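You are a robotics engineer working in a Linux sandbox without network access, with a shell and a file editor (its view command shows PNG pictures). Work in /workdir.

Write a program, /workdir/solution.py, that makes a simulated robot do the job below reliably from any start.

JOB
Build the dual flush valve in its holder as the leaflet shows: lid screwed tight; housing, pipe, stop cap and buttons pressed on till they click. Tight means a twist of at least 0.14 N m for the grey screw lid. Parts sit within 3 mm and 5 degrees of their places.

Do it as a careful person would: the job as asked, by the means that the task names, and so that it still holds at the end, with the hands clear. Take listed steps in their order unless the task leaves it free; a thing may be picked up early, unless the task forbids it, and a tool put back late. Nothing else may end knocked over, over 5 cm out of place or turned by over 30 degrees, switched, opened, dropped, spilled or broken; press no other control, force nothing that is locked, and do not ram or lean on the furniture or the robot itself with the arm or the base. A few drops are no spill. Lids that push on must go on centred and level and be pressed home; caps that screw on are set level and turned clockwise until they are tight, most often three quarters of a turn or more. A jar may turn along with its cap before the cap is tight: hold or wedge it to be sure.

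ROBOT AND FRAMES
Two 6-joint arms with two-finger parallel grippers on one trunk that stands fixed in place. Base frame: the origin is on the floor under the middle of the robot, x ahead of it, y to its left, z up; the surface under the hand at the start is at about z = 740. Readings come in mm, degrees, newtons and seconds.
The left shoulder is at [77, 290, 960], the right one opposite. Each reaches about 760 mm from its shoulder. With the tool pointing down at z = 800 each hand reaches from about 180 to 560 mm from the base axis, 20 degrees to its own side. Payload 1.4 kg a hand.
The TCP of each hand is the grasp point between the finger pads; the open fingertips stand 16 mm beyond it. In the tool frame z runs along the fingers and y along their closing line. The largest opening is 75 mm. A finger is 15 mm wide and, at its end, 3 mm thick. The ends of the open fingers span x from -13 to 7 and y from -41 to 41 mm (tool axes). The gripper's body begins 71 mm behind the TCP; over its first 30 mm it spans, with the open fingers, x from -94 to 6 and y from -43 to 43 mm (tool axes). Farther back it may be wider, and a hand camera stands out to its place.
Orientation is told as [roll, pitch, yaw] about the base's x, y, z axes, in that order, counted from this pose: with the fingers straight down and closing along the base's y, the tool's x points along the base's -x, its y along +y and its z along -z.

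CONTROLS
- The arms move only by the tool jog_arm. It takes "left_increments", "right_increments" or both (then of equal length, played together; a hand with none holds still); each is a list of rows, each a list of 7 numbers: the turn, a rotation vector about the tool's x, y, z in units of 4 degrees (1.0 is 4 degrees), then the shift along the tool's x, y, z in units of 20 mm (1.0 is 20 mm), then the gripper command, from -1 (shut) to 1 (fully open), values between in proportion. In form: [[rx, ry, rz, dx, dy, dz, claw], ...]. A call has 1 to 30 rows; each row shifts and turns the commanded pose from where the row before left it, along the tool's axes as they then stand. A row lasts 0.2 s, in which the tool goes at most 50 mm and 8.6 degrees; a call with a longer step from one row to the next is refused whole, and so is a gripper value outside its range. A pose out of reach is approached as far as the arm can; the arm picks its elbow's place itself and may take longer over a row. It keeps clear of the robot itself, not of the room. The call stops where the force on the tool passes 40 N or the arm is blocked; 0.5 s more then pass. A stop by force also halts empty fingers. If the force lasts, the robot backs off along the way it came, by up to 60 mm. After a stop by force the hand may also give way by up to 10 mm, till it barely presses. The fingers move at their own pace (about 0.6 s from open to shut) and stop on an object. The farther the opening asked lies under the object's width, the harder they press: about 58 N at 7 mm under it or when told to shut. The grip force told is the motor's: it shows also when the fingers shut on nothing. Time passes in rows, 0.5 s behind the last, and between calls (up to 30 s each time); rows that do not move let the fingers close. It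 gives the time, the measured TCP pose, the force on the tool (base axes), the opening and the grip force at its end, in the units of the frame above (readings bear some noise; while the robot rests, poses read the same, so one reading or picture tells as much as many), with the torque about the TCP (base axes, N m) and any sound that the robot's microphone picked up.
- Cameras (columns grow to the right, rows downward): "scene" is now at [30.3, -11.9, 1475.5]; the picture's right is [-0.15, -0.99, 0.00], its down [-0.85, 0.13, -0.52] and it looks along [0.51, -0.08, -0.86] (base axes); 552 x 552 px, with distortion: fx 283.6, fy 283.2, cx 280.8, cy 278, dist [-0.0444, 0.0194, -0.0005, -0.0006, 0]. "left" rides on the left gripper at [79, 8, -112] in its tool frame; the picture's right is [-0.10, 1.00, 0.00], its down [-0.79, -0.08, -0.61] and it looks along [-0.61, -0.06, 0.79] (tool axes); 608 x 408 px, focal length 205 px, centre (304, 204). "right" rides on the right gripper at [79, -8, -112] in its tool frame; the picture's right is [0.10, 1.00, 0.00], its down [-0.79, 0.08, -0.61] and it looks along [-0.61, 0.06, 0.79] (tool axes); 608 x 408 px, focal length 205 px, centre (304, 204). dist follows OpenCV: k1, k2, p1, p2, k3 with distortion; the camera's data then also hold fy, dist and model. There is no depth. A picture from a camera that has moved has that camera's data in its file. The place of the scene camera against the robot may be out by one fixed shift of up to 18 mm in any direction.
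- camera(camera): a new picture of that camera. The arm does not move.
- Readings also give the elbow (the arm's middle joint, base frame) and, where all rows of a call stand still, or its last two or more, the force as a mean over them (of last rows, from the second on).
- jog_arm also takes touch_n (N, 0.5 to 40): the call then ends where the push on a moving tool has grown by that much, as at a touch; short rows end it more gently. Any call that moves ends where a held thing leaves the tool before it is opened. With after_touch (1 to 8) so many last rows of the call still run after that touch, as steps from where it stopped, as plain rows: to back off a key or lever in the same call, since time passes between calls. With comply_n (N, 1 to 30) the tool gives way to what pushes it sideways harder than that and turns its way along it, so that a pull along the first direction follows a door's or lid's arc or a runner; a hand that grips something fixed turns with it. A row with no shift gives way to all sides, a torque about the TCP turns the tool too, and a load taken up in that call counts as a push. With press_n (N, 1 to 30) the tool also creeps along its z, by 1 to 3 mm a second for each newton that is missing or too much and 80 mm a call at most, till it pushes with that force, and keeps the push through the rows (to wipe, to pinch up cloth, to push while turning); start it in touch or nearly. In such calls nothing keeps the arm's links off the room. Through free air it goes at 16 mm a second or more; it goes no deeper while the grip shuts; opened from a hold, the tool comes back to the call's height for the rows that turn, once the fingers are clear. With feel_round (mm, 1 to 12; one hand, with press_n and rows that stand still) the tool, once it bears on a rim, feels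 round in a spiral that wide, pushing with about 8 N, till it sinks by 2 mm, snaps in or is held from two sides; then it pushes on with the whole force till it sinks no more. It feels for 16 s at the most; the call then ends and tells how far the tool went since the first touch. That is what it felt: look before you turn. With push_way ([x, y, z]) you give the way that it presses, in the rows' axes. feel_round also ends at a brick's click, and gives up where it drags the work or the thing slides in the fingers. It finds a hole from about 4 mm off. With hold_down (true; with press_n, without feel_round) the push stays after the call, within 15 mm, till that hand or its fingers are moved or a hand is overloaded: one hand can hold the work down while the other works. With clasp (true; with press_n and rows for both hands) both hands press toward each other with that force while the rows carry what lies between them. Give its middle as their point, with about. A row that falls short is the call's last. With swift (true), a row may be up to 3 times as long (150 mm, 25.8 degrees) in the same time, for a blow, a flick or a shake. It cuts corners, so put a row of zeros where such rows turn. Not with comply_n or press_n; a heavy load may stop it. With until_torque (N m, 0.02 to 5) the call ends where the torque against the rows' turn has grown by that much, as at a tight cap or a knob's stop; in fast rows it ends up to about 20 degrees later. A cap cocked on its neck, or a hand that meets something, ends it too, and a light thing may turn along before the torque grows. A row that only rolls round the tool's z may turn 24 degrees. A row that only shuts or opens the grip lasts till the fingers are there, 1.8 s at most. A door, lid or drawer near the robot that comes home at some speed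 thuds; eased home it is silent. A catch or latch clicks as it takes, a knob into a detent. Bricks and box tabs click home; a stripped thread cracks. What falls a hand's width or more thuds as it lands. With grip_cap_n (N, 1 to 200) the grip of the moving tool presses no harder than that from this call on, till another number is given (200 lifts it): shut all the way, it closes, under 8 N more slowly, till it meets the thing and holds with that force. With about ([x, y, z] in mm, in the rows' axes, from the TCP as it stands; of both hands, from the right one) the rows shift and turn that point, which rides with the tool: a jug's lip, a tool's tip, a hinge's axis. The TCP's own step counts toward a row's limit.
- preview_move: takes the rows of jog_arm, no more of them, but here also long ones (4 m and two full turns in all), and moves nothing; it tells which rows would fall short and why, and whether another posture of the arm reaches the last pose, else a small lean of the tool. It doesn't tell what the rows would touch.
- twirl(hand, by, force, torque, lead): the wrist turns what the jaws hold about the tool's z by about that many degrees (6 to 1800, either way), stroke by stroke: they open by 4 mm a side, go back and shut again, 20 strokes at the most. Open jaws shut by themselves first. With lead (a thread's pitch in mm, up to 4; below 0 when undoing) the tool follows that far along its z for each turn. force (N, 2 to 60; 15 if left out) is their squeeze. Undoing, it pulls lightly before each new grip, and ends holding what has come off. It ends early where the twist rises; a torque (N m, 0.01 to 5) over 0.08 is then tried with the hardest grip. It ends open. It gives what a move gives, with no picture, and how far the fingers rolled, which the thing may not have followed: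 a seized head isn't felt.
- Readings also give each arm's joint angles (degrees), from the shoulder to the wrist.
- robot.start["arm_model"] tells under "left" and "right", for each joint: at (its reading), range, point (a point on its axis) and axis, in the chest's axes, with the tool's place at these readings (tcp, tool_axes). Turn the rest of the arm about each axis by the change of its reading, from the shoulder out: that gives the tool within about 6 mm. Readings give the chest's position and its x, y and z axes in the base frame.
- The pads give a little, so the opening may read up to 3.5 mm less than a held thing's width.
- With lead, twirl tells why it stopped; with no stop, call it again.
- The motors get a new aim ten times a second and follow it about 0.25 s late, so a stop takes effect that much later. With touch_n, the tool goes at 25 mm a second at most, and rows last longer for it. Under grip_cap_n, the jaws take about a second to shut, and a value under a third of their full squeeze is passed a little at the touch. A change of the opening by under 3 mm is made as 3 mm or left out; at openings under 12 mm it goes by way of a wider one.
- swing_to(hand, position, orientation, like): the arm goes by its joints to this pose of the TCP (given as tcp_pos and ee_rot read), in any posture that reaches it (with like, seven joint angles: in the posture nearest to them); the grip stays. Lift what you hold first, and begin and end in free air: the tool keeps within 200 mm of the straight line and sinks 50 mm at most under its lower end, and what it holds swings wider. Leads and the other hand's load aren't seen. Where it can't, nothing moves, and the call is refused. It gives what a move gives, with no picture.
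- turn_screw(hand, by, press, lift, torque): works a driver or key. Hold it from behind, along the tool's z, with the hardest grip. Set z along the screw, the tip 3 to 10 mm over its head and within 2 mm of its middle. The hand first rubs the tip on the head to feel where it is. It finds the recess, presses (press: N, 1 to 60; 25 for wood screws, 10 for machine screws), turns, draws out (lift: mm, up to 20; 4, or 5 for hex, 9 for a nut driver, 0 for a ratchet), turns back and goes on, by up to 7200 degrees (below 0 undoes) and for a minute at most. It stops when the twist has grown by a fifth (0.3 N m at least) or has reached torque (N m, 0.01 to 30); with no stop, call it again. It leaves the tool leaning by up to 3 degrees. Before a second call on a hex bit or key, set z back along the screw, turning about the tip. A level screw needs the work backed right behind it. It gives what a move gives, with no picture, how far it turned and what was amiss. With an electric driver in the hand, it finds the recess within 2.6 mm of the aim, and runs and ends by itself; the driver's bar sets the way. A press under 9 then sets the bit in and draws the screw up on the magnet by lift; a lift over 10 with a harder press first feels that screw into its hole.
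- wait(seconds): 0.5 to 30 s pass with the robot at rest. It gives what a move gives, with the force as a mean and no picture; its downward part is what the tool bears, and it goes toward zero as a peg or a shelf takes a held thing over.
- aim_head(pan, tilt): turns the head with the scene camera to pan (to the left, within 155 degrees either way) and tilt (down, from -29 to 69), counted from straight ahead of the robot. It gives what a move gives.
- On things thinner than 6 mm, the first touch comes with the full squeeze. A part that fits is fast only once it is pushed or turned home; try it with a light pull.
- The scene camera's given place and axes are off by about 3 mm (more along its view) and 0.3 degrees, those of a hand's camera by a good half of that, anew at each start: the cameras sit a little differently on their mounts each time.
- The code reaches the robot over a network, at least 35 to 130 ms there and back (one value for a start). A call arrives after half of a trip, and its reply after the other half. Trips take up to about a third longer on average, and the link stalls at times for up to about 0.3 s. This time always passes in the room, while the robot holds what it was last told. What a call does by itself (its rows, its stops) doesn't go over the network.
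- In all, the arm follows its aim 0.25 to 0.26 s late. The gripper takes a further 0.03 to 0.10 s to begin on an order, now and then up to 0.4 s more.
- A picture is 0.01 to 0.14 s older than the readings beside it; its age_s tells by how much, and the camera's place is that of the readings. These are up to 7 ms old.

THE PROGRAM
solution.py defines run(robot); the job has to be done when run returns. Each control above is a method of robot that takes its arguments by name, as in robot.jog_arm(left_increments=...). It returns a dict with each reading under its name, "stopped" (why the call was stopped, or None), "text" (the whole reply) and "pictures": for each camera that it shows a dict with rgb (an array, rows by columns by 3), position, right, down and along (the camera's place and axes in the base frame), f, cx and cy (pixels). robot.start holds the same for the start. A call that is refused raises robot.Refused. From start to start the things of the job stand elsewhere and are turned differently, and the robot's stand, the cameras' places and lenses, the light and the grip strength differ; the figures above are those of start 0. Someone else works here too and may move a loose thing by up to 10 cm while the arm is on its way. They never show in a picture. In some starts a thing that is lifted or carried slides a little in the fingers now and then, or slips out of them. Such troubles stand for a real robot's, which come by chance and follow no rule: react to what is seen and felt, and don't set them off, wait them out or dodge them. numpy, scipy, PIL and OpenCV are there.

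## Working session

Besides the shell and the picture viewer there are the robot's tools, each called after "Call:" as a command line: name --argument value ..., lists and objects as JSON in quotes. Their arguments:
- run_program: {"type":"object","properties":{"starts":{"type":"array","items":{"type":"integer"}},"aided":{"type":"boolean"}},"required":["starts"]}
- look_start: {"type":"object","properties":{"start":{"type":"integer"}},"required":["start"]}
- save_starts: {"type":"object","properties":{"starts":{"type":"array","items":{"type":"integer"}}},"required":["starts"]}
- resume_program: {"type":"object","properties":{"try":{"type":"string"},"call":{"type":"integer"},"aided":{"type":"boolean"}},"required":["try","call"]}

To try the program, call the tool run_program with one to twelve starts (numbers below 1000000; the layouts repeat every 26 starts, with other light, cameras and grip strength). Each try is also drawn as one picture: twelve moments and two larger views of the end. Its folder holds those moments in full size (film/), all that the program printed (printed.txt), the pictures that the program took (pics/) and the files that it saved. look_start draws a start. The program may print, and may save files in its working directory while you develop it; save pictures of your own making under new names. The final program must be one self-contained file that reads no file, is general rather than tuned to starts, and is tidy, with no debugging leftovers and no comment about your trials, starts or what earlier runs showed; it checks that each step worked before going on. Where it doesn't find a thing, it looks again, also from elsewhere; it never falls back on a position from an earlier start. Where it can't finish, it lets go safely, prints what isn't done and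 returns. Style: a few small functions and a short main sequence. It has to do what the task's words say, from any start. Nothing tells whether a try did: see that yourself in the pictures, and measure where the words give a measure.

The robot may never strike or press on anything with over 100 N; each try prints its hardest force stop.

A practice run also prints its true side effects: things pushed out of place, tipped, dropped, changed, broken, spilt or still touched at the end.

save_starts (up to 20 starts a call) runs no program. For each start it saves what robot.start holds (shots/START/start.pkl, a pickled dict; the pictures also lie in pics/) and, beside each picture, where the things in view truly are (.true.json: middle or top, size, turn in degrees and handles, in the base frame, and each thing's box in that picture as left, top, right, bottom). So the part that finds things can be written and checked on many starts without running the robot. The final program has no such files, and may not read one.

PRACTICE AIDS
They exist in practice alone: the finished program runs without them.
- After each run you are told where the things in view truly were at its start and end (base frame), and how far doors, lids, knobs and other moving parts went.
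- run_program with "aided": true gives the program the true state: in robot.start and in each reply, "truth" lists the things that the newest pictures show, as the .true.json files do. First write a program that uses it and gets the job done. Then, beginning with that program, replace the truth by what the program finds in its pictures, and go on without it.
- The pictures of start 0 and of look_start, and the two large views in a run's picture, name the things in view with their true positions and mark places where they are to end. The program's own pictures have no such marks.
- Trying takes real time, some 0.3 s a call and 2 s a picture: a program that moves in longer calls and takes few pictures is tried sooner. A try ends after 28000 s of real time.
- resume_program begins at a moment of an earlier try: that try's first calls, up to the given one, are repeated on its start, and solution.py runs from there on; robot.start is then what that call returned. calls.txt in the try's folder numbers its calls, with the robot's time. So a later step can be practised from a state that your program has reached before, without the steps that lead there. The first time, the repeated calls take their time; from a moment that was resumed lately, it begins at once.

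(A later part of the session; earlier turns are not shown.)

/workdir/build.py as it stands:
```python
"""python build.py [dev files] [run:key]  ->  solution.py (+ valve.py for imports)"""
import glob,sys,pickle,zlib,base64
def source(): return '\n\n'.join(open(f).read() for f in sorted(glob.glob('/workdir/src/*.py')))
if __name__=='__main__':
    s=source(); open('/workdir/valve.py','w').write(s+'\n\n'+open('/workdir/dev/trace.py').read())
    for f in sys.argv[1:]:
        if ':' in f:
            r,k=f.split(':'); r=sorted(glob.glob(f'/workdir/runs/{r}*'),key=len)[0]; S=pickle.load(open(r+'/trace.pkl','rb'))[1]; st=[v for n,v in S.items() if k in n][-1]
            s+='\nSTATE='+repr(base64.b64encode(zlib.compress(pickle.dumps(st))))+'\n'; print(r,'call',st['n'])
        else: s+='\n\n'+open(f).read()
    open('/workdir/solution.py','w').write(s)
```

```bash
cd /workdir && cat src/j_handling.py src/k_job.py; cat dev/trace.py dev/go.py
```

```text
# ---------------------------------------------------------------- picking up and setting down

def watch(world, arm, body):
    """Looks, and makes sure that the part is about where it is believed to be."""
    score = world.look(arm, doubts={body: SLID if body.arm else PUSHED})[body]
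    if score is not None and score < (0.3 if body.arm else SEEN):
        if not body.arm:
            body.forget()
        raise Trouble(f'the {body.part.name} is not where it was')


def offset(world, body):
    """Where the part's foot is from its place."""
    return body.T[:3, 3] - world.home(body.part)[:3, 3]


def is_in(world, body):
    """Whether the part has entered its last tight fit."""
    part = body.part
    deep = offset(world, body)[2] < max(part.snug - 3.3, part.release[0] + 1.9)
    return body.clicked or deep and world.is_over_home(body, body.T, 4.5 if part.base is LID else 9)


def headroom(world, body):
    """How far the part has to be lifted to come free."""
    return max(36, body.part.entry + 16 - offset(world, body)[2]) if world.is_over_home(body, body.T) else 36


def reach_for(world, body, grasp):
    """Comes down on the part from above, correcting the aim by the hand's camera."""
    arm = grasp.arm

    def aim(z):
        before = body.T
        watch(world, arm, body)
        moved = twist(inv(before @ grasp.T) @ body.T @ grasp.T)
        if length(moved[:3]) > 15 or length(moved[3:]) > 25:
            raise Trouble(f'the {body.part.name} lies differently')
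        return at(z=z) @ body.T @ grasp.T

    arm.opening = min(grasp.width + 16, WIDEST)
    travel(world, arm, arm.joints_for(at(z=grasp.rise) @ body.T @ grasp.T))
    body.loosen([0.1, 0.1, 2, 1.5, 1.5, 0.1])
    T = aim(0)
    arm.follow(arm.joints_for(at(z=np.linspace(grasp.rise, 34, int(grasp.rise / 12))) @ T), rest=0)
    arm.settle(at(z=18) @ T, PAD, (2.5, 3))
    arm.settle(aim(0), PAD, (1.5, 1))
    T = aim(0)
    if not arm.is_at(T, PAD, (3, 2)):
        arm.settle(T, PAD, (1.5, 1))


def grip(world, body, grasp):
    arm = grasp.arm
    reach_for(world, body, grasp)
    arm.fingers(0, body.part.squeeze)
    if not (-12 if body.part is WASHER else -5) < arm.gap - grasp.width < 2.5:
        arm.fingers(grasp.width + 16)
        arm.resume()
        body.forget()
        raise Trouble(f'the fingers missed the {body.part.name}')
    body.last_rest = body.T
    body.hand_to(arm)
    arm.load, arm.load_gap = body, arm.gap
    body.loosen([2, 1, 3, 0.25, 3, 0.25])
    pads = at(*apply(grasp.T, PAD), heading(grasp.T[:3, 1]) - 90)
    world.kalman.expect(body.own() @ Frame(pads, 0), inv(grasp.T) @ pads, [0.6, 99, 99, 99, 0.4, 99])


def lift(world, body):
    body.arm.slide(at(z=headroom(world, body)) @ body.arm.tool, rest=2)
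    body.loosen([0.7, 1, 0.7, 0.1, 0.1, 0.7])
    watch(world, body.arm, body)


def carry(world, body, T):
    travel(world, body.arm, body.arm.joints_for(T @ inv(body.local)))
    body.loosen([0.5, 1, 0.5, 0.1, 0.1, 1.2])


def let_go(arm, opening):
    """Opens the fingers. The robot may change the commanded pose as they open, so it is set anew."""
    arm.load.hand_to(None)
    arm.load = None
    arm.fingers(opening)
    arm.resume()


def set_down(world, body, rest):
    arm, held = body.arm, body.local
    carry(world, body, at(z=36) @ rest)
    world.look(arm, doubts={body: SLID})
    if length(twist(inv(held) @ body.local)[:2]) > 12:
        raise Trouble(f'the {body.part.name} has turned in the fingers')
    tip = apply(body.local, body.shape.middle)
    arm.settle(at(z=6) @ rest @ inv(body.local), tip, (3, 2))
    arm.land(at(z=-2.5) @ rest @ inv(body.local), tip)
    let_go(arm, arm.gap + 14)
    body.put(at(*(body.centre - apply(rest, body.shape.middle))[:2]) @ rest, [0.3, 0.3, 3, 2, 2, 0.4])
    arm.slide(at(z=36) @ arm.tool, rest=2)


def fetch(world, body):
    """Picks the part up, setting it down and taking it anew until it is held in a way that can bring it home."""
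    for _ in range(5):
        grasp, rest = plan(world, body)
        grip(world, body, grasp)
        if is_in(world, body):
            return
        lift(world, body)
        if rest is None:
            return
        set_down(world, body, rest)
    raise Trouble(f'the {body.part.name} could not be turned the right way')


def put_aside(world, body):
    """Sets a held part down on the table, upright or else as it lay."""
    arm, ways = body.arm, [resting(body.part, 0)] + [body.last_rest] * (tilt_of(body.last_rest) > 75)
    rests = np.vstack([free_rests(world, body, T) for T in ways])
    costs = strain(arm, at(z=2) @ rests @ inv(body.local), arm.gap + 14, 36, Room(world)) + tilt_of(rests) / 30
    if np.isinf(costs.min(initial=np.inf)):
        raise Trouble(f'there is no room to set the {body.part.name} down')
    set_down(world, body, rests[costs.argmin()])


def back_off(world):
    """Lifts the hands clear of the work and sets down what they still hold. A part that is in its fit stays there."""
    for arm in world.arms:
        body = arm.load
        arm.fingers(*((0, body.part.squeeze) if body else (max(arm.opening, arm.gap + 10),)))
        lost = body and abs(arm.gap - arm.load_gap) > 4
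        if lost or body and is_in(world, body):
            let_go(arm, arm.load_gap + 10)
        if lost:
            body.forget()
        if arm.tool[2, 3] < TABLE + 200:
            arm.slide(at(z=headroom(world, body) if arm.load else 36) @ arm.tool, rest=2)
        if arm.load:
            put_aside(world, body)


# ---------------------------------------------------------------- fitting a part

HOVER = 2.5
SEARCH = [(0, 0), (0, 0), (0.8, 0), (-0.8, 0), (0, 0.7), (0, -0.7), (1.6, 0), (-1.6, 0)]  # aims across the fingers


def press(arm, T, tip, force):
    """Pushes straight down at T, with the force rising and falling again."""
    q, push = arm.joints_for(T), arm.thrust(-force * UP, tip)
    rising = np.r_[np.linspace(0, 1, int(force / 2.5) + 2), 1, 1][:, None]
    falling = np.linspace(0.7, 0, len(rising) // 3 + 1)[:, None]
    arm.follow([q] * len(rising), push=rising * push)
    arm.send(q + arm.sag + falling * (arm.aim - q - arm.sag), rest=1)


def wiggle(arm, T, tip, force, sway):
    """Pushes down at T while pushing sideways, round and round, and twisting to and fro."""
    count = np.arange(26)
    swell = np.interp(count, [0, 18, 23, 25], [0.2, 1, 1, 0])
    forces = stack(sway * swell * np.cos(count), sway * swell * np.sin(count), -force * np.minimum(count / 3, 1))
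    path = turned(T, 3 * swell * np.sin(0.7 * count), apply(T, tip))
    arm.follow(arm.joints_for(path), push=arm.thrust(forces, tip))


def nearest_yaw(world, body):
    """Of the ways in which the part may be turned at its place, the nearest to how it is turned now."""
    yaws = home_yaws(body.part)
    return yaws[np.argmax((world.home(body.part) @ at(yaw=yaws))[:, :3, 0] @ body.T[:3, 0])]


def sits(world, body):
    """Whether the part has clicked, or else is seen at its place: the lid on its thread, the washer flat on its boss."""
    part, (x, y, z) = body.part, offset(world, body)
    if part.clicks or not is_in(world, body):
        return body.clicked
    if part is WASHER:
        return z + 22 * RAD * tilt_of(inv(world.home(part)) @ body.T) < 2
    return np.hypot(x, y) < 3 and z < 2.7 + part.release[0]


class Fitting:
    """Brings a held part to its place, turned in the way that suits the arm best."""

    def __init__(self, world, body):
        self.world, self.body, self.part, self.arm = world, body, body.part, body.arm
        self.choose(np.array([nearest_yaw(world, body)]) if is_in(world, body) else home_yaws(self.part))

    def choose(self, yaws):
        tools = self.world.home(self.part) @ at(yaw=yaws) @ inv(self.body.local)
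        costs, heights = mounting(self.world, self.arm, self.part, tools, self.arm.gap)
        if np.isinf(costs.min()):
            raise Trouble(f'the {self.part.name} is badly held')
        self.yaw, self.release = yaws[costs.argmin()], heights[costs.argmin()]

    def place(self, z):
        return at(z=z) @ self.world.home(self.part) @ at(yaw=self.yaw)

    def over(self, z, aside=np.zeros(3)):
        """The tool's pose with the part this high over its place, and the part's foot in the tool's frame."""
        return at(*aside) @ self.place(z) @ inv(self.body.local), self.body.local[:3, 3]

    def watch(self):
        held = self.body.local
        watch(self.world, self.arm, self.body)
        if length(twist(inv(held) @ self.body.local)[:2]) > 6:
            self.choose(np.array([self.yaw]))

    def approach(self):
        """Carries the part to just over its last tight fit."""
        part, arm = self.part, self.arm
        carry(self.world, self.body, self.place(part.entry + 22))
        if part is not SEAT:
            self.world.bodies[part.base].loosen([0.3, 0.3, 3 if part.base is LID else 0.7, 0.2, 0.2, 0.1])
        self.watch()
        if part.entry > part.snug:
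            arm.settle(*self.over(part.entry + 6), (2, 3))
            self.watch()
            arm.slide(self.over(part.snug + 16)[0], 5)
        arm.settle(*self.over(part.snug + 7), (2, 2))
        self.watch()

    def hover(self, aside):
        """Comes to rest just over the fit, at a spot from which the shoulder alone lowers the part into it."""
        way = self.arm.rates(self.body.local[:3, 3])[:, 1]
        way = way / way[2]
        for slack in (0.4, 0.5, 0.6):
            self.arm.settle(*self.over(self.part.snug, aside + HOVER * way), (0.3, 1.2), way)
            self.watch()
            if self.arm.is_at(*self.over(self.part.snug, aside + HOVER * way), (slack, 2), way):
                break

    def has_entered(self):
        self.world.look(self.arm, doubts={self.body: SLID})
        return is_in(self.world, self.body)

    def enter(self):
        """Aims by the camera and lowers the part into its fit; where it catches, tries spots round about."""
        arm, snug = self.arm, self.part.snug
        for attempt, (x, y) in enumerate(SEARCH):
            self.hover(arm.pads[:3, :2] @ (x, y))
            arm.dip(self.body.local[:3, 3], offset(self.world, self.body)[2] - snug + 6.5)
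            arm.slide(self.over(snug - 9)[0], 3)
            if self.has_entered():
                return
            if attempt % 2:
                wiggle(arm, *self.over(snug - 3), 2, 1.5)
                if self.has_entered():
                    return
        raise Trouble(f'the {self.part.name} does not go on')

    def drive(self):
        """Slides the part on as far as the fingers can go with it, presses it home and lets go."""
        arm, z = self.arm, self.release
        arm.slide(self.over(z - 1)[0], 4)
        if offset(self.world, self.body)[2] > z + (4 if self.part.clicks else 2.5):
            wiggle(arm, *self.over(z), 3, 2)
        if self.part.clicks:
            for force in (26, 32, 36):
                if not self.body.clicked:
                    press(arm, *self.over(0), force)
        elif z == self.part.release[0]:
            press(arm, *self.over(z), 5)
        let_go(arm, arm.gap + 10)

    def leave(self):
        """Backs off, and looks at the part from near and from farther away."""
        world, body, arm = self.world, self.body, self.arm
        body.put(self.place(self.release * (self.part is LID)), [2.5, 2.5, 2, 0.7, 0.7, 2])
        near = world.look(arm, doubts={body: STUCK})[body]
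        arm.slide(at(z=self.part.entry + 22 - self.release) @ arm.tool, rest=2)
        far = world.look(arm, doubts={body: STUCK})[body]
        if not body.clicked and max((score for score in (near, far) if score is not None), default=1) < SEEN:
            body.forget()
            raise Trouble(f'the {self.part.name} is not seen at its place')


class WasherFitting(Fitting):
    """The washer is not round in the grip. Laid off centre on its boss it tips, and then a finger pushes it on."""

    def enter(self):
        self.arm.settle(*self.over(self.release, 3 * self.arm.pads[:3, 1]), (0.7, 0.8))

    def drive(self):
        arm = self.arm
        T, tip = self.over(0, -1.5 * arm.pads[:3, 1])
        T = at(z=self.place(1.6)[2, 3] - apply(T, FINGERTIP)[:, 2].min()) @ T
        let_go(arm, 62)
        arm.settle(T, tip, (0.7, 0.5))
        arm.fingers(43, 2)
        arm.fingers(56)
        arm.resume()
# ---------------------------------------------------------------- the lid

TIGHT = 0.17   # N m beyond the twist of the freely turning lid
THREAD = 720   # degrees that the lid takes to run down
STROKE_GAP = 70


def plan_stroke(world, body):
    """The grasp at which a long clockwise stroke about the lid begins, and the stroke's angle."""
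    poses, costs = grasps(LID)
    room, axis = Room(world, body), at(*body.T[:3, 3])
    costs = np.array([strain(arm, axis @ poses[0], STROKE_GAP, 30, room) for arm in world.arms]) + costs
    worst = np.maximum.accumulate([np.roll(costs, count, axis=1) for count in range(8)])
    total = worst[1:] + (20 / np.arange(1, 8)).reshape(-1, 1, 1, 1)
    if np.isinf(total.min()):
        raise Trouble('no arm can turn the lid')
    count, arm, yaw, tilt = np.unravel_index(total.argmin(), total.shape)
    return Grasp(world.arms[arm], poses[0, yaw, tilt], LID.grips[0].width, 30), 15 * (count + 1)


def stroke(arm, path, squeeze):
    """Grips the lid, turns it along the path, lets go and comes back. Returns the twist at the stroke's end."""
    arm.fingers(0, squeeze)
    if abs(arm.gap - LID.grips[0].width) > 3:
        raise Trouble('the fingers missed the lid')
    arm.follow(path[1:], push=arm.thrust(-2 * UP, PAD))
    torque = arm.torque
    arm.fingers(STROKE_GAP)
    arm.resume()
    arm.follow(path[-2::-1])
    return torque


def tighten(world, body):
    """Screws the lid on until two strokes meet a raised twist. The grip is light: the pads slide, no thread strips."""
    grasp, sweep = plan_stroke(world, body)
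    arm = grasp.arm
    arm.opening = STROKE_GAP
    travel(world, arm, arm.joints_for(at(z=grasp.rise) @ at(*body.T[:3, 3]) @ grasp.T))
    world.look(arm)
    start = at(*body.T[:3, 3]) @ grasp.T
    arm.settle(start, PAD)
    path = arm.joints_for(turned(start, np.arange(0, -sweep - 1, -7.5), body.T[:3, 3]))
    twists = [stroke(arm, path, 12) for _ in range(THREAD // sweep)]
    free = min(np.median(twists[:-1]), 0.2)
    while min(twists[-2:]) < free + TIGHT:
        if len(twists) * sweep > 2 * THREAD:
            raise Trouble('the lid does not get tight')
        twists.append(stroke(arm, path, 12 + max(0, len(twists) * sweep - THREAD - 60) / 25))
    arm.slide(at(z=36) @ arm.tool, rest=2)
    body.put(world.home(LID), [0.5, 0.5, 4, 0.5, 0.5, 2])
    world.look(arm, doubts={body: [1, 1, 15, 1, 1, 4]})
    if length(offset(world, body)) > 2.7:
        raise Trouble('the lid does not sit right')


# ---------------------------------------------------------------- the job

def mount(world, body):
    part = body.part
    if not sits(world, body):
        fetch(world, body)
        fitting = (WasherFitting if part is WASHER else Fitting)(world, body)
        if not is_in(world, body):
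            fitting.approach()
            fitting.enter()
        fitting.drive()
        fitting.leave()
    if not sits(world, body):
        raise Trouble(f'the {part.name} does not ' + ('click' if part.clicks else 'sit right'))
    place = at(z=part.release[0] * (part is LID)) @ part.place @ at(yaw=nearest_yaw(world, body))
    world.kalman.expect(world.bodies[part.base].frame().inverse() @ body.frame(), place, [0.4, 0.4, 99, 0.4, 0.4, 0.3])
    body.mounted = True


def do_step(world, body):
    """Mounts one part, beginning anew after any trouble."""
    for attempt in range(9):
        try:
            if attempt:
                back_off(world)
            if not locate(world, body):
                break
            if not body.mounted:
                mount(world, body)
            if body.part is LID:
                tighten(world, body)
            return
        except Trouble as trouble:
            print(f'Trying again: {trouble}.')
    raise Trouble(f'the {body.part.name} ' + ('could not be mounted' if body.known else 'was not found'))


def run(robot):
    world, to_do = World(robot), list(STEPS)
    try:
        survey(world)
        while to_do:
            do_step(world, world.bodies[to_do[0]])
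            to_do.pop(0)
    except (Trouble, robot.Refused) as trouble:
        print(f'Stopped: {trouble}.')
        with suppress(Trouble, robot.Refused):
            back_off(world)
    for arm in world.arms:
        with suppress(Trouble, robot.Refused):
            park(world, arm)
    print('Not done: ' + ', '.join(part.name for part in to_do) if to_do else 'The valve is built.')
import pickle, time, base64, zlib, sys
np.set_printoptions(suppress=True,precision=1,linewidth=200)
NAMES=dict(zip(['valve seat','red seal washer','grey lift tube','blue float','steel ring weight','white valve housing','green float','yellow stop cap','black overflow pipe','grey screw lid','small flush button','large flush button'],STEPS))
PARTS=[HOLDER]+STEPS
TRACE=[]; LOOKS=[]; STATES={}; WORLD=None; TRUTH={}
class Counted:
    def __init__(s,robot): s.r=robot; s.start=robot.start; s.Refused=robot.Refused; s.n=0; s.pics=0
    def __getattr__(s,name):
        def call(**kw):
            s.n+=1; r=getattr(s.r,name)(**kw); s.last=r
            for t in r.get('truth',[]):
                if t['name'] in NAMES: TRUTH[NAMES[t['name']]]=t
            if name!='camera' and said(r['text']) and said(r['text'])!=['taken']: note('   said',said(r['text']))
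            return r
        return call
def said(text): return [l for l in text.split('\n') if l and not l.startswith(('left_','right_','chest','head','time','right joints','left joints'))]
def note(*a): TRACE.append(f'{WORLD.robot.n if WORLD else 0} p{len(LOOKS)} '+' '.join(f'{x:.2f}' if isinstance(x,float) else str(x) for x in a))
_look=World.look
def look(w,arm,seek=(),doubts=None):
    who=sys._getframe(1); body=who.f_locals.get('body') or getattr(who.f_locals.get('self'),'body',None); before=body.T if body and body.known else None
    sc=_look(w,arm,seek,doubts); sc2={b.part:s for b,s in sc.items()}
    ok,jpg=cv2.imencode('.jpg',w.robot.last['pictures'][arm.name]['rgb'][...,::-1],[1,97,cv2.IMWRITE_JPEG_SAMPLING_FACTOR,cv2.IMWRITE_JPEG_SAMPLING_FACTOR_444])
    shot={k:v for k,v in w.robot.last['pictures'][arm.name].items() if k!='rgb'}
    LOOKS.append(dict(jpg=jpg,shot=shot,arm=arm.name,state=state(w,False),scores={p.name:s for p,s in sc2.items()},body=body and body.part.name,truth={p.name:t for p,t in TRUTH.items()},seek=[b.part.name for b in seek]))
    if body and body.known:
        t=TRUTH.get(body.part); b=w.bodies[body.part.base] if body.part.base else body
        ends=np.array([[0,0,0],[0,0,body.shape.high[2]]]) if body.part.symmetry==0 else body.shape.cloud[:30]; jump=0 if before is None else length(apply(body.T,ends)-apply(before,ends)).max()
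        note('   look',body.part.name,sc.get(body),'base',sc.get(b),'gap',round(arm.gap),*(('JUMP',jump) if jump>3 else ()),*(('off',offset(w,body)) if body.part.base and b.known and length(offset(w,body)[:2])<15 else ()),*(('err',body.centre-t['centre'],'true',t['centre'],t['tilt'],t['yaw']) if t else ()))
    return sc
World.look=look
ARM=('q','gap','aim','command','seen_at','opening','way','sag','errors')
def state(w,full=True):
    return dict(cov=w.kalman.cov.copy() if full else None,bare=w.bare.astype(np.float16) if full else None,peg=w.peg_board if full else None,n=w.robot.n,
        arms=[({k:np.copy(getattr(a,k)) if isinstance(getattr(a,k),np.ndarray) else getattr(a,k) for k in ARM},a.foot.local,a.mount.local) for a in w.arms],
        bodies=[(b.local,b.arm and b.arm.name,b.mounted,b.score) for b in w.bodies.values()],seen=[b.lost_at for b in w.bodies.values()])
def restore(w,s):
    if s['cov'] is not None: w.kalman.cov,w.bare,w.peg_board=s['cov'].copy(),s['bare'].astype(np.float32),s['peg']
    for a,(d,f,m) in zip(w.arms,s['arms']):
        a.__dict__.update(d); a.foot.local=f; a.mount.local=m; a.load=None
    for b,(l,a,m,sc) in zip(w.bodies.values(),s['bodies']):
        b.local,b.mounted,b.score=l,m,sc; b.arm=a and w.arms[a=='right']
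        if a: b.arm.load=b
    for b,x in zip(w.bodies.values(),s.get('seen',())): b.lost_at=x if x is None or np.ndim(x)==2 else at(*x)
def keep(w,key): STATES[key]=state(w); note('== state',key)
def begin(robot):
    global WORLD
    r=Counted(robot)
    if 'STATE' in globals():
        s=pickle.loads(zlib.decompress(base64.b64decode(STATE))); r.start={**robot.start,'pictures':s['shots']}
        WORLD=World(r); restore(WORLD,s); r.n=s['n']
    else: WORLD=World(r)
    return WORLD
def finish():
    shots={h:{k:v for k,v in WORLD.robot.start['pictures'][h].items() if k!='rgb'} for h in('left','right')}
    for s in STATES.values(): s['shots']=shots
    open('trace.txt','w').write('\n'.join(TRACE)+'\n'); pickle.dump((LOOKS,STATES),open('trace.pkl','wb'))
def _off(arm):
    b=arm.load
    if b and WORLD and b.known and b.part.base and WORLD.bodies[b.part.base].known:
        o=offset(WORLD,b)
        if length(o[:2])<15: return o
def traced(owner,name,fmt=None):
    f=owner[name] if isinstance(owner,dict) else getattr(owner,name,None)
    if f is None: return
    def g(*a,**k):
        inner=sys._getframe(1).f_code.co_name=='settle'; n=WORLD.robot.n if WORLD else 0
        try: r=f(*a,**k)
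        except Trouble as e:
            if not getattr(e,'told',0): note('  TROUBLE in',name,e); e.told=1
            raise
        if WORLD and not inner:
            if fmt: note(name,*fmt(r,*a))
            else:
                o=_off(next(x for x in a if isinstance(x,Arm)))
                if o is not None: note(' ',name,o,*([f'x{WORLD.robot.n-n}'] if name=='settle' else [next(x for x in a if isinstance(x,Arm)).load.clicked] if name=='press' else []))
        return r
    if isinstance(owner,dict): owner[name]=g
    else: setattr(owner,name,g)
for _n in ('land','slide','settle','dip'): traced(Arm,_n)
for _n in ('press','wiggle'): traced(globals(),_n)
traced(globals(),'stroke',lambda r,*a:(r,*((TRUTH[LID]['yaw'],TRUTH[LID]['centre']) if LID in TRUTH else ())))
traced(globals(),'plan_stroke',lambda r,*a:(r[0].arm.name,r[1],heading(r[0].T[:3,2]),angle_between(r[0].T[:3,2],-UP)))
traced(globals(),'plan',lambda r,w,b,*a:(b.part.name,r[0].arm.name,'tilt',round(angle_between(r[0].T[:3,2],-UP)),apply(r[0].T,PAD),r[1] is not None and r[1][:2,3]))
_run,_World,_do,_find,_survey,_print=run,World,do_step,find_holder,survey,print
def print(*a): note('PRINT',*a); _print(WORLD.robot.n,*a)
def do_step(w,body):
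    if 'STATE' in globals() and body.mounted: return
    keep(w,body.part.name); return _do(w,body)
def find_holder(w):
    if 'STATE' not in globals(): _find(w)
def survey(w,*a):
    if a or 'STATE' not in globals(): _survey(w,*a)
    if not a: note([(b.part.name[:9],round(float(b.score),2),*([np.round(b.centre-TRUTH[b.part]['centre']).tolist()] if b.known and b.part in TRUTH else [])) for b in w.bodies.values()])
def run(robot):
    global World
    w=begin(robot); t=time.time(); World=lambda r:w
    try: _run(robot)
    finally: finish(); _print(round(time.time()-t),'s',len(LOOKS),'pics',round(time.process_time()),'cpu')
```

```bash
cd /workdir && python build.py dev/trace.py dev/go.py && cat dev/st.sh dev/tr.sh
```

```text
#!/bin/bash
# dev/st.sh RUN : dips and wiggles per part
for d in /workdir/runs/$1_start*; do echo -n "-- ${d##*start}:"; grep -E " (dip|wiggle|press) |== state|stroke " $d/trace.txt | grep -v plan_stroke | sed -e 's/^[0-9]* p[0-9]* *//; s/  */ /g; s/\[ /[/; s/ \]/]/; s/== state \(valve \|seal \|lift \|stop \|overflow \|screw \)\?\([a-z]*\).*/| \2/; s/dip /d/; s/wiggle /w/; s/press .* True/P/; s/press .* False/p/; s/\. / /g; s/\.\]/]/; s/stroke \([-0-9.]*\).*/\1/' | tr '\n' ' ' | cut -c1-${2:-600}; echo; done
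#!/bin/bash
# dev/tr.sh RUN from to [-a]
f=$(ls -d /workdir/runs/$1)/trace.txt
awk -v a=$2 -v b=$3 '$1>=a && $1<=b' $f | sed -e 's/   look/ L/; s/\.0\b//g; s/  */ /g; s/\[ /[/g; s/ \]/]/g; s/\. / /g; s/\.\]/]/g' | cut -c1-${4:-170}
```

Call:
run_program --starts '[1,2,3,5,6,7,8,15]' --aided true

```text
start 1: the program ran to its end; ended at 1276 s after 571 calls; force stops 0; side effects: none; picture: runs/026_start1/film.png
truly, at the start (base frame, mm): valve seat middle [452.0, 195.0, 798.0], turned -3.0 degrees; red seal washer middle [470.0, -266.0, 758.0], turned -69.0 degrees; grey lift tube middle [251.0, -317.0, 788.0], turned -35.0 degrees; blue float middle [608.0, -276.0, 755.0], turned -168.0 degrees; steel ring weight middle [360.0, 96.0, 744.0], turned -9.0 degrees; green float middle [554.0, -79.0, 754.0], turned 122.0 degrees; white valve housing middle [578.0, 27.0, 768.0], turned -18.0 degrees; black overflow pipe middle [510.0, -372.0, 808.0], turned -69.0 degrees; yellow stop cap middle [404.0, -179.0, 747.0], turned 63.0 degrees; grey screw lid middle [515.0, 375.0, 751.0], turned -56.0 degrees; large flush button middle [619.0, 263.0, 748.0], turned 71.0 degrees; small flush button middle [368.0, -64.0, 748.0], turned 121.0 degrees; peg board middle [491.0, -320.0, 757.0], turned -69.0 degrees
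truly, at the end (base frame, mm): valve seat middle [447.0, -53.0, 806.0], turned -90.0 degrees; grey lift tube middle [447.0, -50.0, 830.0], turned -110.0 degrees; green float middle [447.0, -2.0, 820.0], turned 106.0 degrees; white valve housing middle [447.0, -50.0, 828.0], turned 180.0 degrees; black overflow pipe middle [447.0, -97.0, 831.0], turned 6.0 degrees; yellow stop cap middle [447.0, -2.0, 862.0], turned 137.0 degrees; grey screw lid middle [447.0, -50.0, 886.0], turned 0.0 degrees; large flush button middle [436.0, -50.0, 898.0], turned -1.0 degrees; small flush button middle [462.0, -50.0, 898.0], turned 0.0 degrees; peg board middle [490.0, -320.0, 757.0], turned -70.0 degrees
121 Trying again: the blue float is not where it was.
571 The valve is built.
1717 s 152 pics 222 cpu

start 2: the program ran to its end; ended at 1599 s after 728 calls; force stops 0; side effects: none; picture: runs/026_start2/film.png
truly, at the start (base frame, mm): valve seat middle [594.0, -146.0, 798.0], turned -3.0 degrees; red seal washer middle [433.0, -300.0, 758.0], turned -64.0 degrees; grey lift tube middle [306.0, -445.0, 788.0], turned -36.0 degrees; blue float middle [304.0, -300.0, 755.0], turned -27.0 degrees; steel ring weight middle [576.0, -313.0, 744.0], turned 58.0 degrees; green float middle [610.0, -371.0, 754.0], turned -179.0 degrees; white valve housing middle [475.0, 63.0, 768.0], turned -87.0 degrees; black overflow pipe middle [482.0, -402.0, 808.0], turned -64.0 degrees; yellow stop cap middle [334.0, -120.0, 747.0], turned 125.0 degrees; grey screw lid middle [605.0, -45.0, 751.0], turned -50.0 degrees; large flush button middle [329.0, -213.0, 748.0], turned 24.0 degrees; small flush button middle [304.0, -74.0, 748.0], turned -96.0 degrees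; peg board middle [458.0, -353.0, 757.0], turned -64.0 degrees
truly, at the end (base frame, mm): valve seat middle [447.0, -153.0, 806.0], turned -90.0 degrees; grey lift tube middle [447.0, -151.0, 830.0], turned 22.0 degrees; green float middle [448.0, -103.0, 820.0], turned 172.0 degrees; white valve housing middle [447.0, -150.0, 828.0], turned -91.0 degrees; black overflow pipe middle [446.0, -197.0, 831.0], turned 10.0 degrees; yellow stop cap middle [447.0, -102.0, 862.0], turned 138.0 degrees; grey screw lid middle [447.0, -150.0, 886.0], turned 90.0 degrees; large flush button middle [447.0, -161.0, 898.0], turned 89.0 degrees; small flush button middle [447.0, -135.0, 898.0], turned 90.0 degrees; peg board middle [457.0, -352.0, 757.0], turned -65.0 degrees
572 Trying again: stopped in row 15 (right hand): the held thing left the tool; the commanded pose is now the measured one.
586 Trying again: stopped in row 15 (right hand): the held thing left the tool; the commanded pose is now the measured one.
728 The valve is built.
2110 s 157 pics 191 cpu

start 3: the program ran to its end; ended at 730 s after 257 calls; force stops 0; side effects: none; picture: runs/026_start3/film.png
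truly, at the start (base frame, mm): valve seat middle [437.0, 166.0, 798.0], turned 148.0 degrees; red seal washer middle [576.0, -192.0, 758.0], turned -113.0 degrees; grey lift tube middle [412.0, -194.0, 788.0], turned 174.0 degrees; blue float middle [259.0, -167.0, 755.0], turned -62.0 degrees; steel ring weight middle [272.0, -243.0, 744.0], turned 45.0 degrees; green float middle [413.0, -132.0, 754.0], turned 13.0 degrees; white valve housing middle [448.0, 420.0, 768.0], turned 24.0 degrees; black overflow pipe middle [533.0, -297.0, 808.0], turned -113.0 degrees; yellow stop cap middle [336.0, -141.0, 747.0], turned 116.0 degrees; grey screw lid middle [578.0, 158.0, 751.0], turned -165.0 degrees; large flush button middle [609.0, 300.0, 748.0], turned 132.0 degrees; small flush button middle [285.0, 76.0, 748.0], turned -140.0 degrees; peg board middle [554.0, -246.0, 757.0], turned -113.0 degrees
truly, at the end (base frame, mm): valve seat middle [447.0, -3.0, 806.0], turned -89.0 degrees; red seal washer middle [435.0, -10.0, 798.0], turned 153.0 degrees; grey lift tube middle [412.0, -194.0, 788.0], turned 174.0 degrees; blue float middle [259.0, -167.0, 755.0], turned -62.0 degrees; steel ring weight middle [272.0, -243.0, 744.0], turned 45.0 degrees; green float middle [413.0, -132.0, 754.0], turned 13.0 degrees; white valve housing middle [448.0, 420.0, 768.0], turned 24.0 degrees; black overflow pipe middle [541.0, -278.0, 808.0], turned -118.0 degrees; yellow stop cap middle [336.0, -141.0, 747.0], turned 116.0 degrees; grey screw lid middle [578.0, 158.0, 751.0], turned -165.0 degrees; large flush button middle [609.0, 300.0, 748.0], turned 132.0 degrees; small flush button middle [285.0, 76.0, 748.0], turned -140.0 degrees
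84 Trying again: the fingers missed the seal washer.
100 Trying again: the fingers missed the seal washer.
117 Trying again: the fingers missed the seal washer.
175 Trying again: the seal washer is not seen at its place.
214 Trying again: stopped in row 6 (right hand): the held thing left the tool; the commanded pose is now the measured one.
225 Trying again: the seal washer is not where it was.
236 Trying again: the seal washer is not where it was.
246 Trying again: the seal washer lies differently.
253 Trying again: the seal washer lies differently.
253 Stopped: the seal washer could not be mounted.
257 Not done: seal washer, lift tube, blue float, ring weight, housing, green float, stop cap, overflow pipe, screw lid, small button, large button
968 s 62 pics 213 cpu

start 5: the program ran to its end; ended at 1413 s after 647 calls; force stops 0; side effects: none; picture: runs/026_start5/film.png
truly, at the start (base frame, mm): valve seat middle [627.0, 8.0, 798.0], turned 43.0 degrees; red seal washer middle [498.0, -369.0, 758.0], turned -92.0 degrees; grey lift tube middle [424.0, -288.0, 788.0], turned 143.0 degrees; blue float middle [553.0, -283.0, 755.0], turned 105.0 degrees; steel ring weight middle [642.0, -316.0, 744.0], turned -114.0 degrees; green float middle [711.0, -458.0, 754.0], turned -179.0 degrees; white valve housing middle [524.0, 211.0, 768.0], turned -13.0 degrees; black overflow pipe middle [493.0, -482.0, 808.0], turned -92.0 degrees; yellow stop cap middle [425.0, -452.0, 747.0], turned -141.0 degrees; grey screw lid middle [483.0, 16.0, 751.0], turned 104.0 degrees; large flush button middle [339.0, -7.0, 748.0], turned -8.0 degrees; small flush button middle [325.0, 61.0, 748.0], turned -145.0 degrees; peg board middle [495.0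, -427.0, 757.0], turned -92.0 degrees
truly, at the end (base frame, mm): valve seat middle [498.0, -147.0, 806.0], turned 82.0 degrees; red seal washer middle [498.0, -150.0, 780.0], turned -64.0 degrees; grey lift tube middle [497.0, -150.0, 830.0], turned 2.0 degrees; blue float middle [497.0, -150.0, 825.0], turned 143.0 degrees; steel ring weight middle [497.0, -150.0, 845.0], turned -90.0 degrees; green float middle [491.0, -198.0, 820.0], turned -84.0 degrees; white valve housing middle [498.0, -150.0, 828.0], turned 172.0 degrees; black overflow pipe middle [504.0, -104.0, 831.0], turned -65.0 degrees; yellow stop cap middle [491.0, -198.0, 862.0], turned -146.0 degrees; grey screw lid middle [498.0, -150.0, 886.0], turned 84.0 degrees; large flush button middle [496.0, -161.0, 898.0], turned 84.0 degrees; small flush button middle [499.0, -135.0, 898.0], turned 84.0 degrees; peg board middle [496.0, -426.0, 757.0], turned -92.0 degrees
115 Trying again: stopped in row 15 (right hand): the held thing left the tool; the commanded pose is now the measured one.
378 Trying again: the green float does not sit right.
647 The valve is built.
1941 s 166 pics 253 cpu

start 6: the program ran to its end; ended at 1401 s after 628 calls; force stops 0; side effects: none; picture: runs/026_start6/film.png
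truly, at the start (base frame, mm): valve seat middle [487.0, 302.0, 798.0], turned -169.0 degrees; red seal washer middle [584.0, -208.0, 758.0], turned -111.0 degrees; grey lift tube middle [564.0, 83.0, 788.0], turned 157.0 degrees; blue float middle [333.0, -9.0, 755.0], turned -2.0 degrees; steel ring weight middle [561.0, -59.0, 744.0], turned 155.0 degrees; green float middle [366.0, -242.0, 754.0], turned -176.0 degrees; white valve housing middle [465.0, 201.0, 768.0], turned -179.0 degrees; black overflow pipe middle [543.0, -313.0, 808.0], turned -111.0 degrees; yellow stop cap middle [337.0, -184.0, 747.0], turned -53.0 degrees; grey screw lid middle [353.0, -105.0, 751.0], turned -108.0 degrees; large flush button middle [656.0, 253.0, 748.0], turned -73.0 degrees; small flush button middle [373.0, 106.0, 748.0], turned -17.0 degrees; peg board middle [563.0, -262.0, 757.0], turned -111.0 degrees
truly, at the end (base frame, mm): valve seat middle [447.0, -53.0, 806.0], turned -91.0 degrees; grey lift tube middle [447.0, -50.0, 830.0], turned 156.0 degrees; green float middle [448.0, -2.0, 820.0], turned 178.0 degrees; white valve housing middle [447.0, -50.0, 828.0], turned -1.0 degrees; black overflow pipe middle [446.0, -97.0, 831.0], turned -37.0 degrees; yellow stop cap middle [448.0, -2.0, 862.0], turned -71.0 degrees; grey screw lid middle [447.0, -50.0, 886.0], turned -91.0 degrees; large flush button middle [447.0, -40.0, 898.0], turned -90.0 degrees; small flush button middle [447.0, -65.0, 898.0], turned -90.0 degrees
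89 Trying again: stopped in row 7 (right hand): the held thing left the tool; the commanded pose is now the measured one.
263 Trying again: the housing lies differently.
271 Trying again: the housing lies differently.
628 The valve is built.
1909 s 167 pics 274 cpu

start 7: the program ran to its end; ended at 1531 s after 704 calls; force stops 0; side effects: none; picture: runs/026_start7/film.png
truly, at the start (base frame, mm): valve seat middle [378.0, 219.0, 798.0], turned 115.0 degrees; red seal washer middle [435.0, -105.0, 758.0], turned -100.0 degrees; grey lift tube middle [606.0, -220.0, 788.0], turned 158.0 degrees; blue float middle [450.0, -304.0, 755.0], turned -83.0 degrees; steel ring weight middle [331.0, 93.0, 744.0], turned -78.0 degrees; green float middle [555.0, -109.0, 754.0], turned -121.0 degrees; white valve housing middle [362.0, 342.0, 768.0], turned 148.0 degrees; black overflow pipe middle [417.0, -217.0, 808.0], turned -100.0 degrees; yellow stop cap middle [305.0, -102.0, 747.0], turned -146.0 degrees; grey screw lid middle [303.0, -2.0, 751.0], turned -108.0 degrees; large flush button middle [280.0, 167.0, 748.0], turned -21.0 degrees; small flush button middle [356.0, 464.0, 748.0], turned -140.0 degrees; peg board middle [426.0, -163.0, 757.0], turned -100.0 degrees
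truly, at the end (base frame, mm): valve seat middle [447.0, 47.0, 806.0], turned -91.0 degrees; red seal washer middle [447.0, 50.0, 780.0], turned 60.0 degrees; grey lift tube middle [447.0, 50.0, 830.0], turned -172.0 degrees; green float middle [448.0, 98.0, 820.0], turned 176.0 degrees; white valve housing middle [447.0, 50.0, 828.0], turned 179.0 degrees; black overflow pipe middle [446.0, 3.0, 831.0], turned -26.0 degrees; yellow stop cap middle [448.0, 98.0, 862.0], turned 78.0 degrees; grey screw lid middle [447.0, 50.0, 886.0], turned 0.0 degrees; large flush button middle [437.0, 50.0, 898.0], turned -1.0 degrees; small flush button middle [462.0, 50.0, 898.0], turned 2.0 degrees
492 Trying again: the fingers missed the lid.
512 Trying again: stopped in row 12 (right hand): the held thing left the tool; the commanded pose is now the measured one.
529 Trying again: stopped in row 12 (right hand): the held thing left the tool; the commanded pose is now the measured one.
554 Trying again: stopped in row 12 (right hand): the held thing left the tool; the commanded pose is now the measured one.
569 Trying again: stopped in row 12 (right hand): the held thing left the tool; the commanded pose is now the measured one.
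704 The valve is built.
2397 s 153 pics 220 cpu

start 8: the program ran to its end; ended at 759 s after 283 calls; force stops 0; side effects: none; picture: runs/026_start8/film.png
truly, at the start (base frame, mm): valve seat middle [397.0, -248.0, 798.0], turned -134.0 degrees; red seal washer middle [581.0, -407.0, 758.0], turned -97.0 degrees; grey lift tube middle [635.0, -230.0, 788.0], turned 51.0 degrees; blue float middle [587.0, -18.0, 755.0], turned 56.0 degrees; steel ring weight middle [493.0, -441.0, 744.0], turned 16.0 degrees; green float middle [404.0, -390.0, 754.0], turned -90.0 degrees; white valve housing middle [716.0, -9.0, 768.0], turned -54.0 degrees; black overflow pipe middle [567.0, -519.0, 808.0], turned -97.0 degrees; yellow stop cap middle [641.0, -333.0, 747.0], turned -54.0 degrees; grey screw lid middle [562.0, 178.0, 751.0], turned -65.0 degrees; large flush button middle [315.0, 20.0, 748.0], turned -72.0 degrees; small flush button middle [483.0, -41.0, 748.0], turned -80.0 degrees; peg board middle [573.0, -465.0, 757.0], turned -97.0 degrees
truly, at the end (base frame, mm): valve seat middle [496.0, -203.0, 806.0], turned -90.0 degrees; red seal washer middle [496.0, -200.0, 780.0], turned 89.0 degrees; grey lift tube middle [496.0, -200.0, 830.0], turned 16.0 degrees; blue float middle [496.0, -200.0, 825.0], turned 35.0 degrees; steel ring weight middle [496.0, -200.0, 845.0], turned 48.0 degrees; green float middle [404.0, -390.0, 754.0], turned -90.0 degrees; white valve housing middle [806.0, 53.0, 769.0], turned -146.0 degrees; black overflow pipe middle [567.0, -519.0, 808.0], turned -97.0 degrees; yellow stop cap middle [641.0, -333.0, 747.0], turned -54.0 degrees; grey screw lid middle [562.0, 178.0, 751.0], turned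 -65.0 degrees; large flush button middle [315.0, 20.0, 748.0], turned -72.0 degrees; small flush button middle [483.0, -41.0, 748.0], turned -80.0 degrees; peg board middle [573.0, -465.0, 757.0], turned -97.0 degrees
259 Trying again: the housing is not where it was.
264 Trying again: no arm can bring the housing to its place.
267 Trying again: no arm can bring the housing to its place.
270 Trying again: no arm can bring the housing to its place.
272 Trying again: no arm can bring the housing to its place.
274 Trying again: no arm can bring the housing to its place.
276 Trying again: no arm can bring the housing to its place.
278 Trying again: no arm can bring the housing to its place.
280 Trying again: no arm can bring the housing to its place.
280 Stopped: the housing could not be mounted.
283 Not done: housing, green float, stop cap, overflow pipe, screw lid, small button, large button
1060 s 70 pics 241 cpu

start 15: the program crashed; ended at 1930 s after 864 calls; force stops 0; side effects: valve small is still touched; picture: runs/026_start15/film.png
truly, at the start (base frame, mm): valve seat middle [559.0, -239.0, 798.0], turned 24.0 degrees; red seal washer middle [364.0, -303.0, 758.0], turned -135.0 degrees; grey lift tube middle [326.0, -491.0, 788.0], turned 52.0 degrees; blue float middle [429.0, -355.0, 755.0], turned 131.0 degrees; steel ring weight middle [312.0, -36.0, 744.0], turned -104.0 degrees; green float middle [242.0, -121.0, 754.0], turned -58.0 degrees; white valve housing middle [476.0, 41.0, 768.0], turned 136.0 degrees; black overflow pipe middle [284.0, -383.0, 808.0], turned -135.0 degrees; yellow stop cap middle [316.0, -216.0, 747.0], turned 53.0 degrees; grey screw lid middle [673.0, 219.0, 751.0], turned -104.0 degrees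; large flush button middle [722.0, -110.0, 748.0], turned 100.0 degrees; small flush button middle [544.0, -89.0, 748.0], turned -33.0 degrees; peg board middle [323.0, -344.0, 757.0], turned -135.0 degrees; valve leaflet middle [659.0, -397.0, 873.0], turned -135.0 degrees
truly, at the end (base frame, mm): valve seat middle [420.0, -142.0, 806.0], turned -136.0 degrees; red seal washer middle [422.0, -140.0, 780.0], turned 103.0 degrees; grey lift tube middle [422.0, -140.0, 830.0], turned -113.0 degrees; green float middle [457.0, -106.0, 820.0], turned -20.0 degrees; white valve housing middle [422.0, -140.0, 828.0], turned -134.0 degrees; black overflow pipe middle [389.0, -172.0, 831.0], turned -105.0 degrees; yellow stop cap middle [457.0, -106.0, 862.0], turned 84.0 degrees; grey screw lid middle [422.0, -140.0, 886.0], turned 46.0 degrees; large flush button middle [722.0, -110.0, 748.0], turned 100.0 degrees; small flush button middle [428.0, -127.0, 906.0], turned 46.0 degrees; peg board middle [324.0, -345.0, 757.0], turned -133.0 degrees; valve leaflet middle [659.0, -397.0, 873.0], turned -135.0 degrees
70 Trying again: stopped in row 4 (right hand): the held thing left the tool; the commanded pose is now the measured one.
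87 Trying again: the fingers missed the seal washer.
103 Trying again: stopped in row 4 (right hand): the held thing left the tool; the commanded pose is now the measured one.
638 Trying again: stopped in row 13 (right hand): the held thing left the tool; the commanded pose is now the measured one.
861 Trying again: the small button does not go on.
3118 s 181 pics 236 cpu
Traceback (most recent call last):
  File "solution.py", line 1955, in run
    try: _run(robot)
         ~~~~^^^^^^^
  File "solution.py", line 1845, in run
    do_step(world, world.bodies[to_do[0]])
    ~~~~~~~^^^^^^^^^^^^^^^^^^^^^^^^^^^^^^^
  File "solution.py", line 1946, in do_step
    keep(w,body.part.name); return _do(w,body)
                                   ~~~^^^^^^^^
  File "solution.py", line 1827, in do_step
    back_off(world)
    ~~~~~~~~^^^^^^^
  File "solution.py", line 1591, in back_off
    put_aside(world, body)
    ~~~~~~~~~^^^^^^^^^^^^^
  File "solution.py", line 1570, in put_aside
    arm, ways = body.arm, [resting(body.part, 0)] + [body.last_rest] * (tilt_of(body.last_rest) > 75)
                                                    ~~~~~~~~~~~~~~~~~^~~~~~~~~~~~~~~~~~~~~~~~~~~~~~~~
TypeError: can't multiply sequence by non-int of type 'numpy.bool'
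```

```bash
cd /workdir && python build.py >/dev/null; dev/tr.sh 026_start3 0 260 190
```

```text
38 p18 [('holder', 0.86), ('valve sea', 0.82, [-7, -2, -1]), ('seal wash', 1, [-6, -4, 0]), ('lift tube', 0.84, [-7, -3, -1]), ('blue floa', 0.91, [-8, -2, -0]), ('ring weig', 0.96, [-8, -3,
38 p18 == state valve seat
38 p18 plan valve seat left tilt 7 [0 0 52.8] False
40 p19 L valve seat 0.81 base 0.83 gap 24 err [-7.6 -2.4 -0.5] true [437, 166, 798] 0 148.00
43 p20 L valve seat 0.83 base 0.86 gap 24 err [-7.8 -2.3 -0.5] true [437, 166, 798] 0 148.00
45 p21 L valve seat 0.84 base 0.84 gap 24 err [-7.8 -2.2 -0.5] true [437, 166, 798] 0 148.00
48 p22 L valve seat 0.82 base 0.82 gap 7 err [-7.6 -2.5 -0.1] true [435, 167, 832] 0 148.00
50 p23 L valve seat 0.78 base 0.80 gap 7 JUMP 3.08 off [0.5 3.1 36.7] err [-7.9 -2.9 -0.7] true [448, 0, 843] 0 -90.00
52 p23 settle [1 -0.5 25.3] x2
53 p24 L valve seat 0.81 base 0.81 gap 7 off [0.6 -0.3 24.9] err [-8.3 -1.8 -0.5] true [448, -4, 831] 0 -90.00
59 p24 settle [-0 0.1 17.2] x6
60 p25 L valve seat 0.81 base 0.83 gap 7 off [0.2 0.2 17.1] err [-8.3 -2.5 -0.3] true [448, -3, 823] 0 -90.00
61 p25 dip [0.4 -0.2 15.3]
62 p25 slide [-0 0.1 6]
63 p26 L valve seat 0.84 base 0.84 gap 7 off [0.3 -0.1 6.4] err [-7.5 -2.5 -1] true [447, -3, 813] 0 -90.00
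64 p26 slide [0.1 -0.4 -0.3]
66 p26 press [0.5 -0.4 0.6] False
69 p27 L valve seat 0.84 base 0.86 gap 17 off [0.1 -0.1 0] err [-7.5 -2.5 -0.4] true [447, -3, 806] 0 -90.00
71 p28 L valve seat 0.84 base 0.88 gap 17 off [0.1 -0.2 0.1] err [-7.5 -2.5 -0.3] true [447, -3, 806] 0 -90.00
71 p28 == state seal washer
71 p28 plan seal washer right tilt 0 [0 0 6.8] False
75 p29 L seal washer 1.00 base None gap 59 err [-6.8 -3.2 0.7] true [576, -192, 758] 0 -113.00
79 p30 L seal washer 0.95 base None gap 59 err [-6.9 -3.3 0.7] true [576, -192, 758] 0 -113.00
81 p31 L seal washer 0.88 base None gap 59 err [-6.9 -3.4 0.7] true [576, -192, 758] 0 -113.00
84 p31 PRINT Trying again: the fingers missed the seal washer.
89 p32 plan seal washer right tilt 0 [0 0 6.8] False
91 p33 L seal washer 1.00 base None gap 59 err [-7.7 -2.7 0] true [576, -192, 758] 0 -113.00
94 p34 L seal washer 0.96 base None gap 59 err [-7.7 -2.8 -0] true [576, -192, 758] 0 -113.00
97 p35 L seal washer 0.90 base None gap 59 err [-7.6 -2.8 -0.2] true [576, -192, 758] 0 -113.00
100 p35 PRINT Trying again: the fingers missed the seal washer.
105 p36 plan seal washer right tilt 23 [0 0 8.8] False
107 p37 L seal washer 0.88 base None gap 59 err [-8.1 -3.1 -0.1] true [593, -180, 758] 0 -118.00
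110 p38 L seal washer 0.84 base None gap 59 err [-8 -3.3 -0.2] true [593, -180, 758] 0 -118.00
114 p39 L seal washer 0.91 base None gap 59 err [-7.9 -3.2 -0.3] true [593, -180, 758] 0 -118.00
117 p39 PRINT Trying again: the fingers missed the seal washer.
122 p40 plan seal washer right tilt 23 [0 0 8.8] False
124 p41 L seal washer 0.83 base None gap 59 err [-8.1 -2.8 -0.1] true [593, -180, 758] 0 -118.00
127 p42 L seal washer 0.89 base None gap 59 err [-8 -2.9 -0.1] true [593, -180, 758] 0 -118.00
131 p43 L seal washer 0.91 base None gap 59 err [-7.9 -2.9 -0.2] true [593, -180, 758] 0 -118.00
134 p44 L seal washer None base None gap 0 err [-2.5 -14.2 33.1] true [588, -170, 756] 16 -113.00
136 p45 L seal washer None base 0.85 gap 0 off [-0.8 2.6 66] err [-149.3 170 89.3] true [588, -170, 756] 16 -113.00
137 p45 settle [-0.5 -0 54.5] x1
138 p46 L seal washer None base 0.85 gap 0 off [-0.5 -0.2 54.3] err [-149 167.1 77.6] true [588, -170, 756] 16 -113.00
139 p46 slide [-0.7 0.8 41.2]
148 p46 settle [-0.4 0.3 37.7] x9
149 p47 L seal washer None base 0.76 gap 0 JUMP 4.27 off [-0.6 0.8 42] err [-149.1 168.1 65.3] true [588, -170, 756] 16 -113.00
158 p47 settle [-2.3 1.5 38.2] x9
173 p48 L seal washer 0.23 base 0.40 gap 56 off [-0 0 0] err [-148.5 167.3 23.3] true [588, -170, 756] 16 -113.00
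175 p49 L seal washer 0.16 base 0.82 gap 56 off [0 0 -0] err [-148.5 167.3 23.3] true [588, -170, 756] 16 -113.00
175 p49 PRINT Trying again: the seal washer is not seen at its place.
180 p50 plan seal washer right tilt 15 [0 0 4.5] False
182 p51 L seal washer 0.73 base None gap 58 JUMP 8.50 err [-5.6 -0.8 -2.5] true [593, -176, 756] 16 -115.00
189 p52 L seal washer 0.94 base None gap 58 JUMP 21.37 err [-7.9 -2 -1] true [603, -155, 755] 14 -103.00
199 p53 L seal washer 0.91 base None gap 58 err [-7.7 -1.8 -1.1] true [604, -155, 755] 14 -104.00
210 p54 L seal washer None base None gap 44 err [-7 -2.8 -1] true [584, -160, 761] 10 -102.00
212 p55 L seal washer None base 0.86 gap 44 err [-7.9 -3 -0.1] true [432, -11, 829] 12 169.00
213 p55 said ['stopped in row 6 (right hand): the held thing left the tool; the commanded pose is now the measured one']
214 p55 TROUBLE in land stopped in row 6 (right hand): the held thing left the tool; the commanded pose is now the measured one
214 p55 PRINT Trying again: stopped in row 6 (right hand): the held thing left the tool; the commanded pose is now the measured one.
221 p56 plan seal washer left tilt 7 [0 0 7.6] False
225 p57 L seal washer 0.20 base 0.64 gap 59 off [-7.8 -7.5 12.7] err [-3.1 0.5 -6.1] true [435, -10, 798] 66 153.00
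225 p57 PRINT Trying again: the seal washer is not where it was.
232 p58 plan seal washer left tilt 0 [-0 0 6.8] False
236 p59 L seal washer 0.19 base 0.79 gap 59 off [-8.7 -8.4 15.5] err [-4.2 -0.3 -3.3] true [435, -10, 798] 66 153.00
236 p59 PRINT Trying again: the seal washer is not where it was.
242 p60 plan seal washer left tilt 15 [0 0 4.5] False
246 p61 L seal washer 0.70 base 0.83 gap 59 JUMP 6.48 err [-8.5 -3.4 0.5] true [435, -10, 798] 66 153.00
246 p61 PRINT Trying again: the seal washer lies differently.
249 p61 plan seal washer right tilt 0 [0 0 6.8] False
253 p62 L seal washer 0.78 base 0.76 gap 59 JUMP 4.83 off [-7.9 -8.7 18.7] err [-5.3 -0.5 -1] true [435, -10, 798] 66 153.00
253 p62 PRINT Trying again: the seal washer lies differently.
253 p62 PRINT Stopped: the seal washer could not be mounted.
257 p62 PRINT Not done: seal washer, lift tube, blue float, ring weight, housing, green float, stop cap, overflow pipe, screw lid, small button, large button
```

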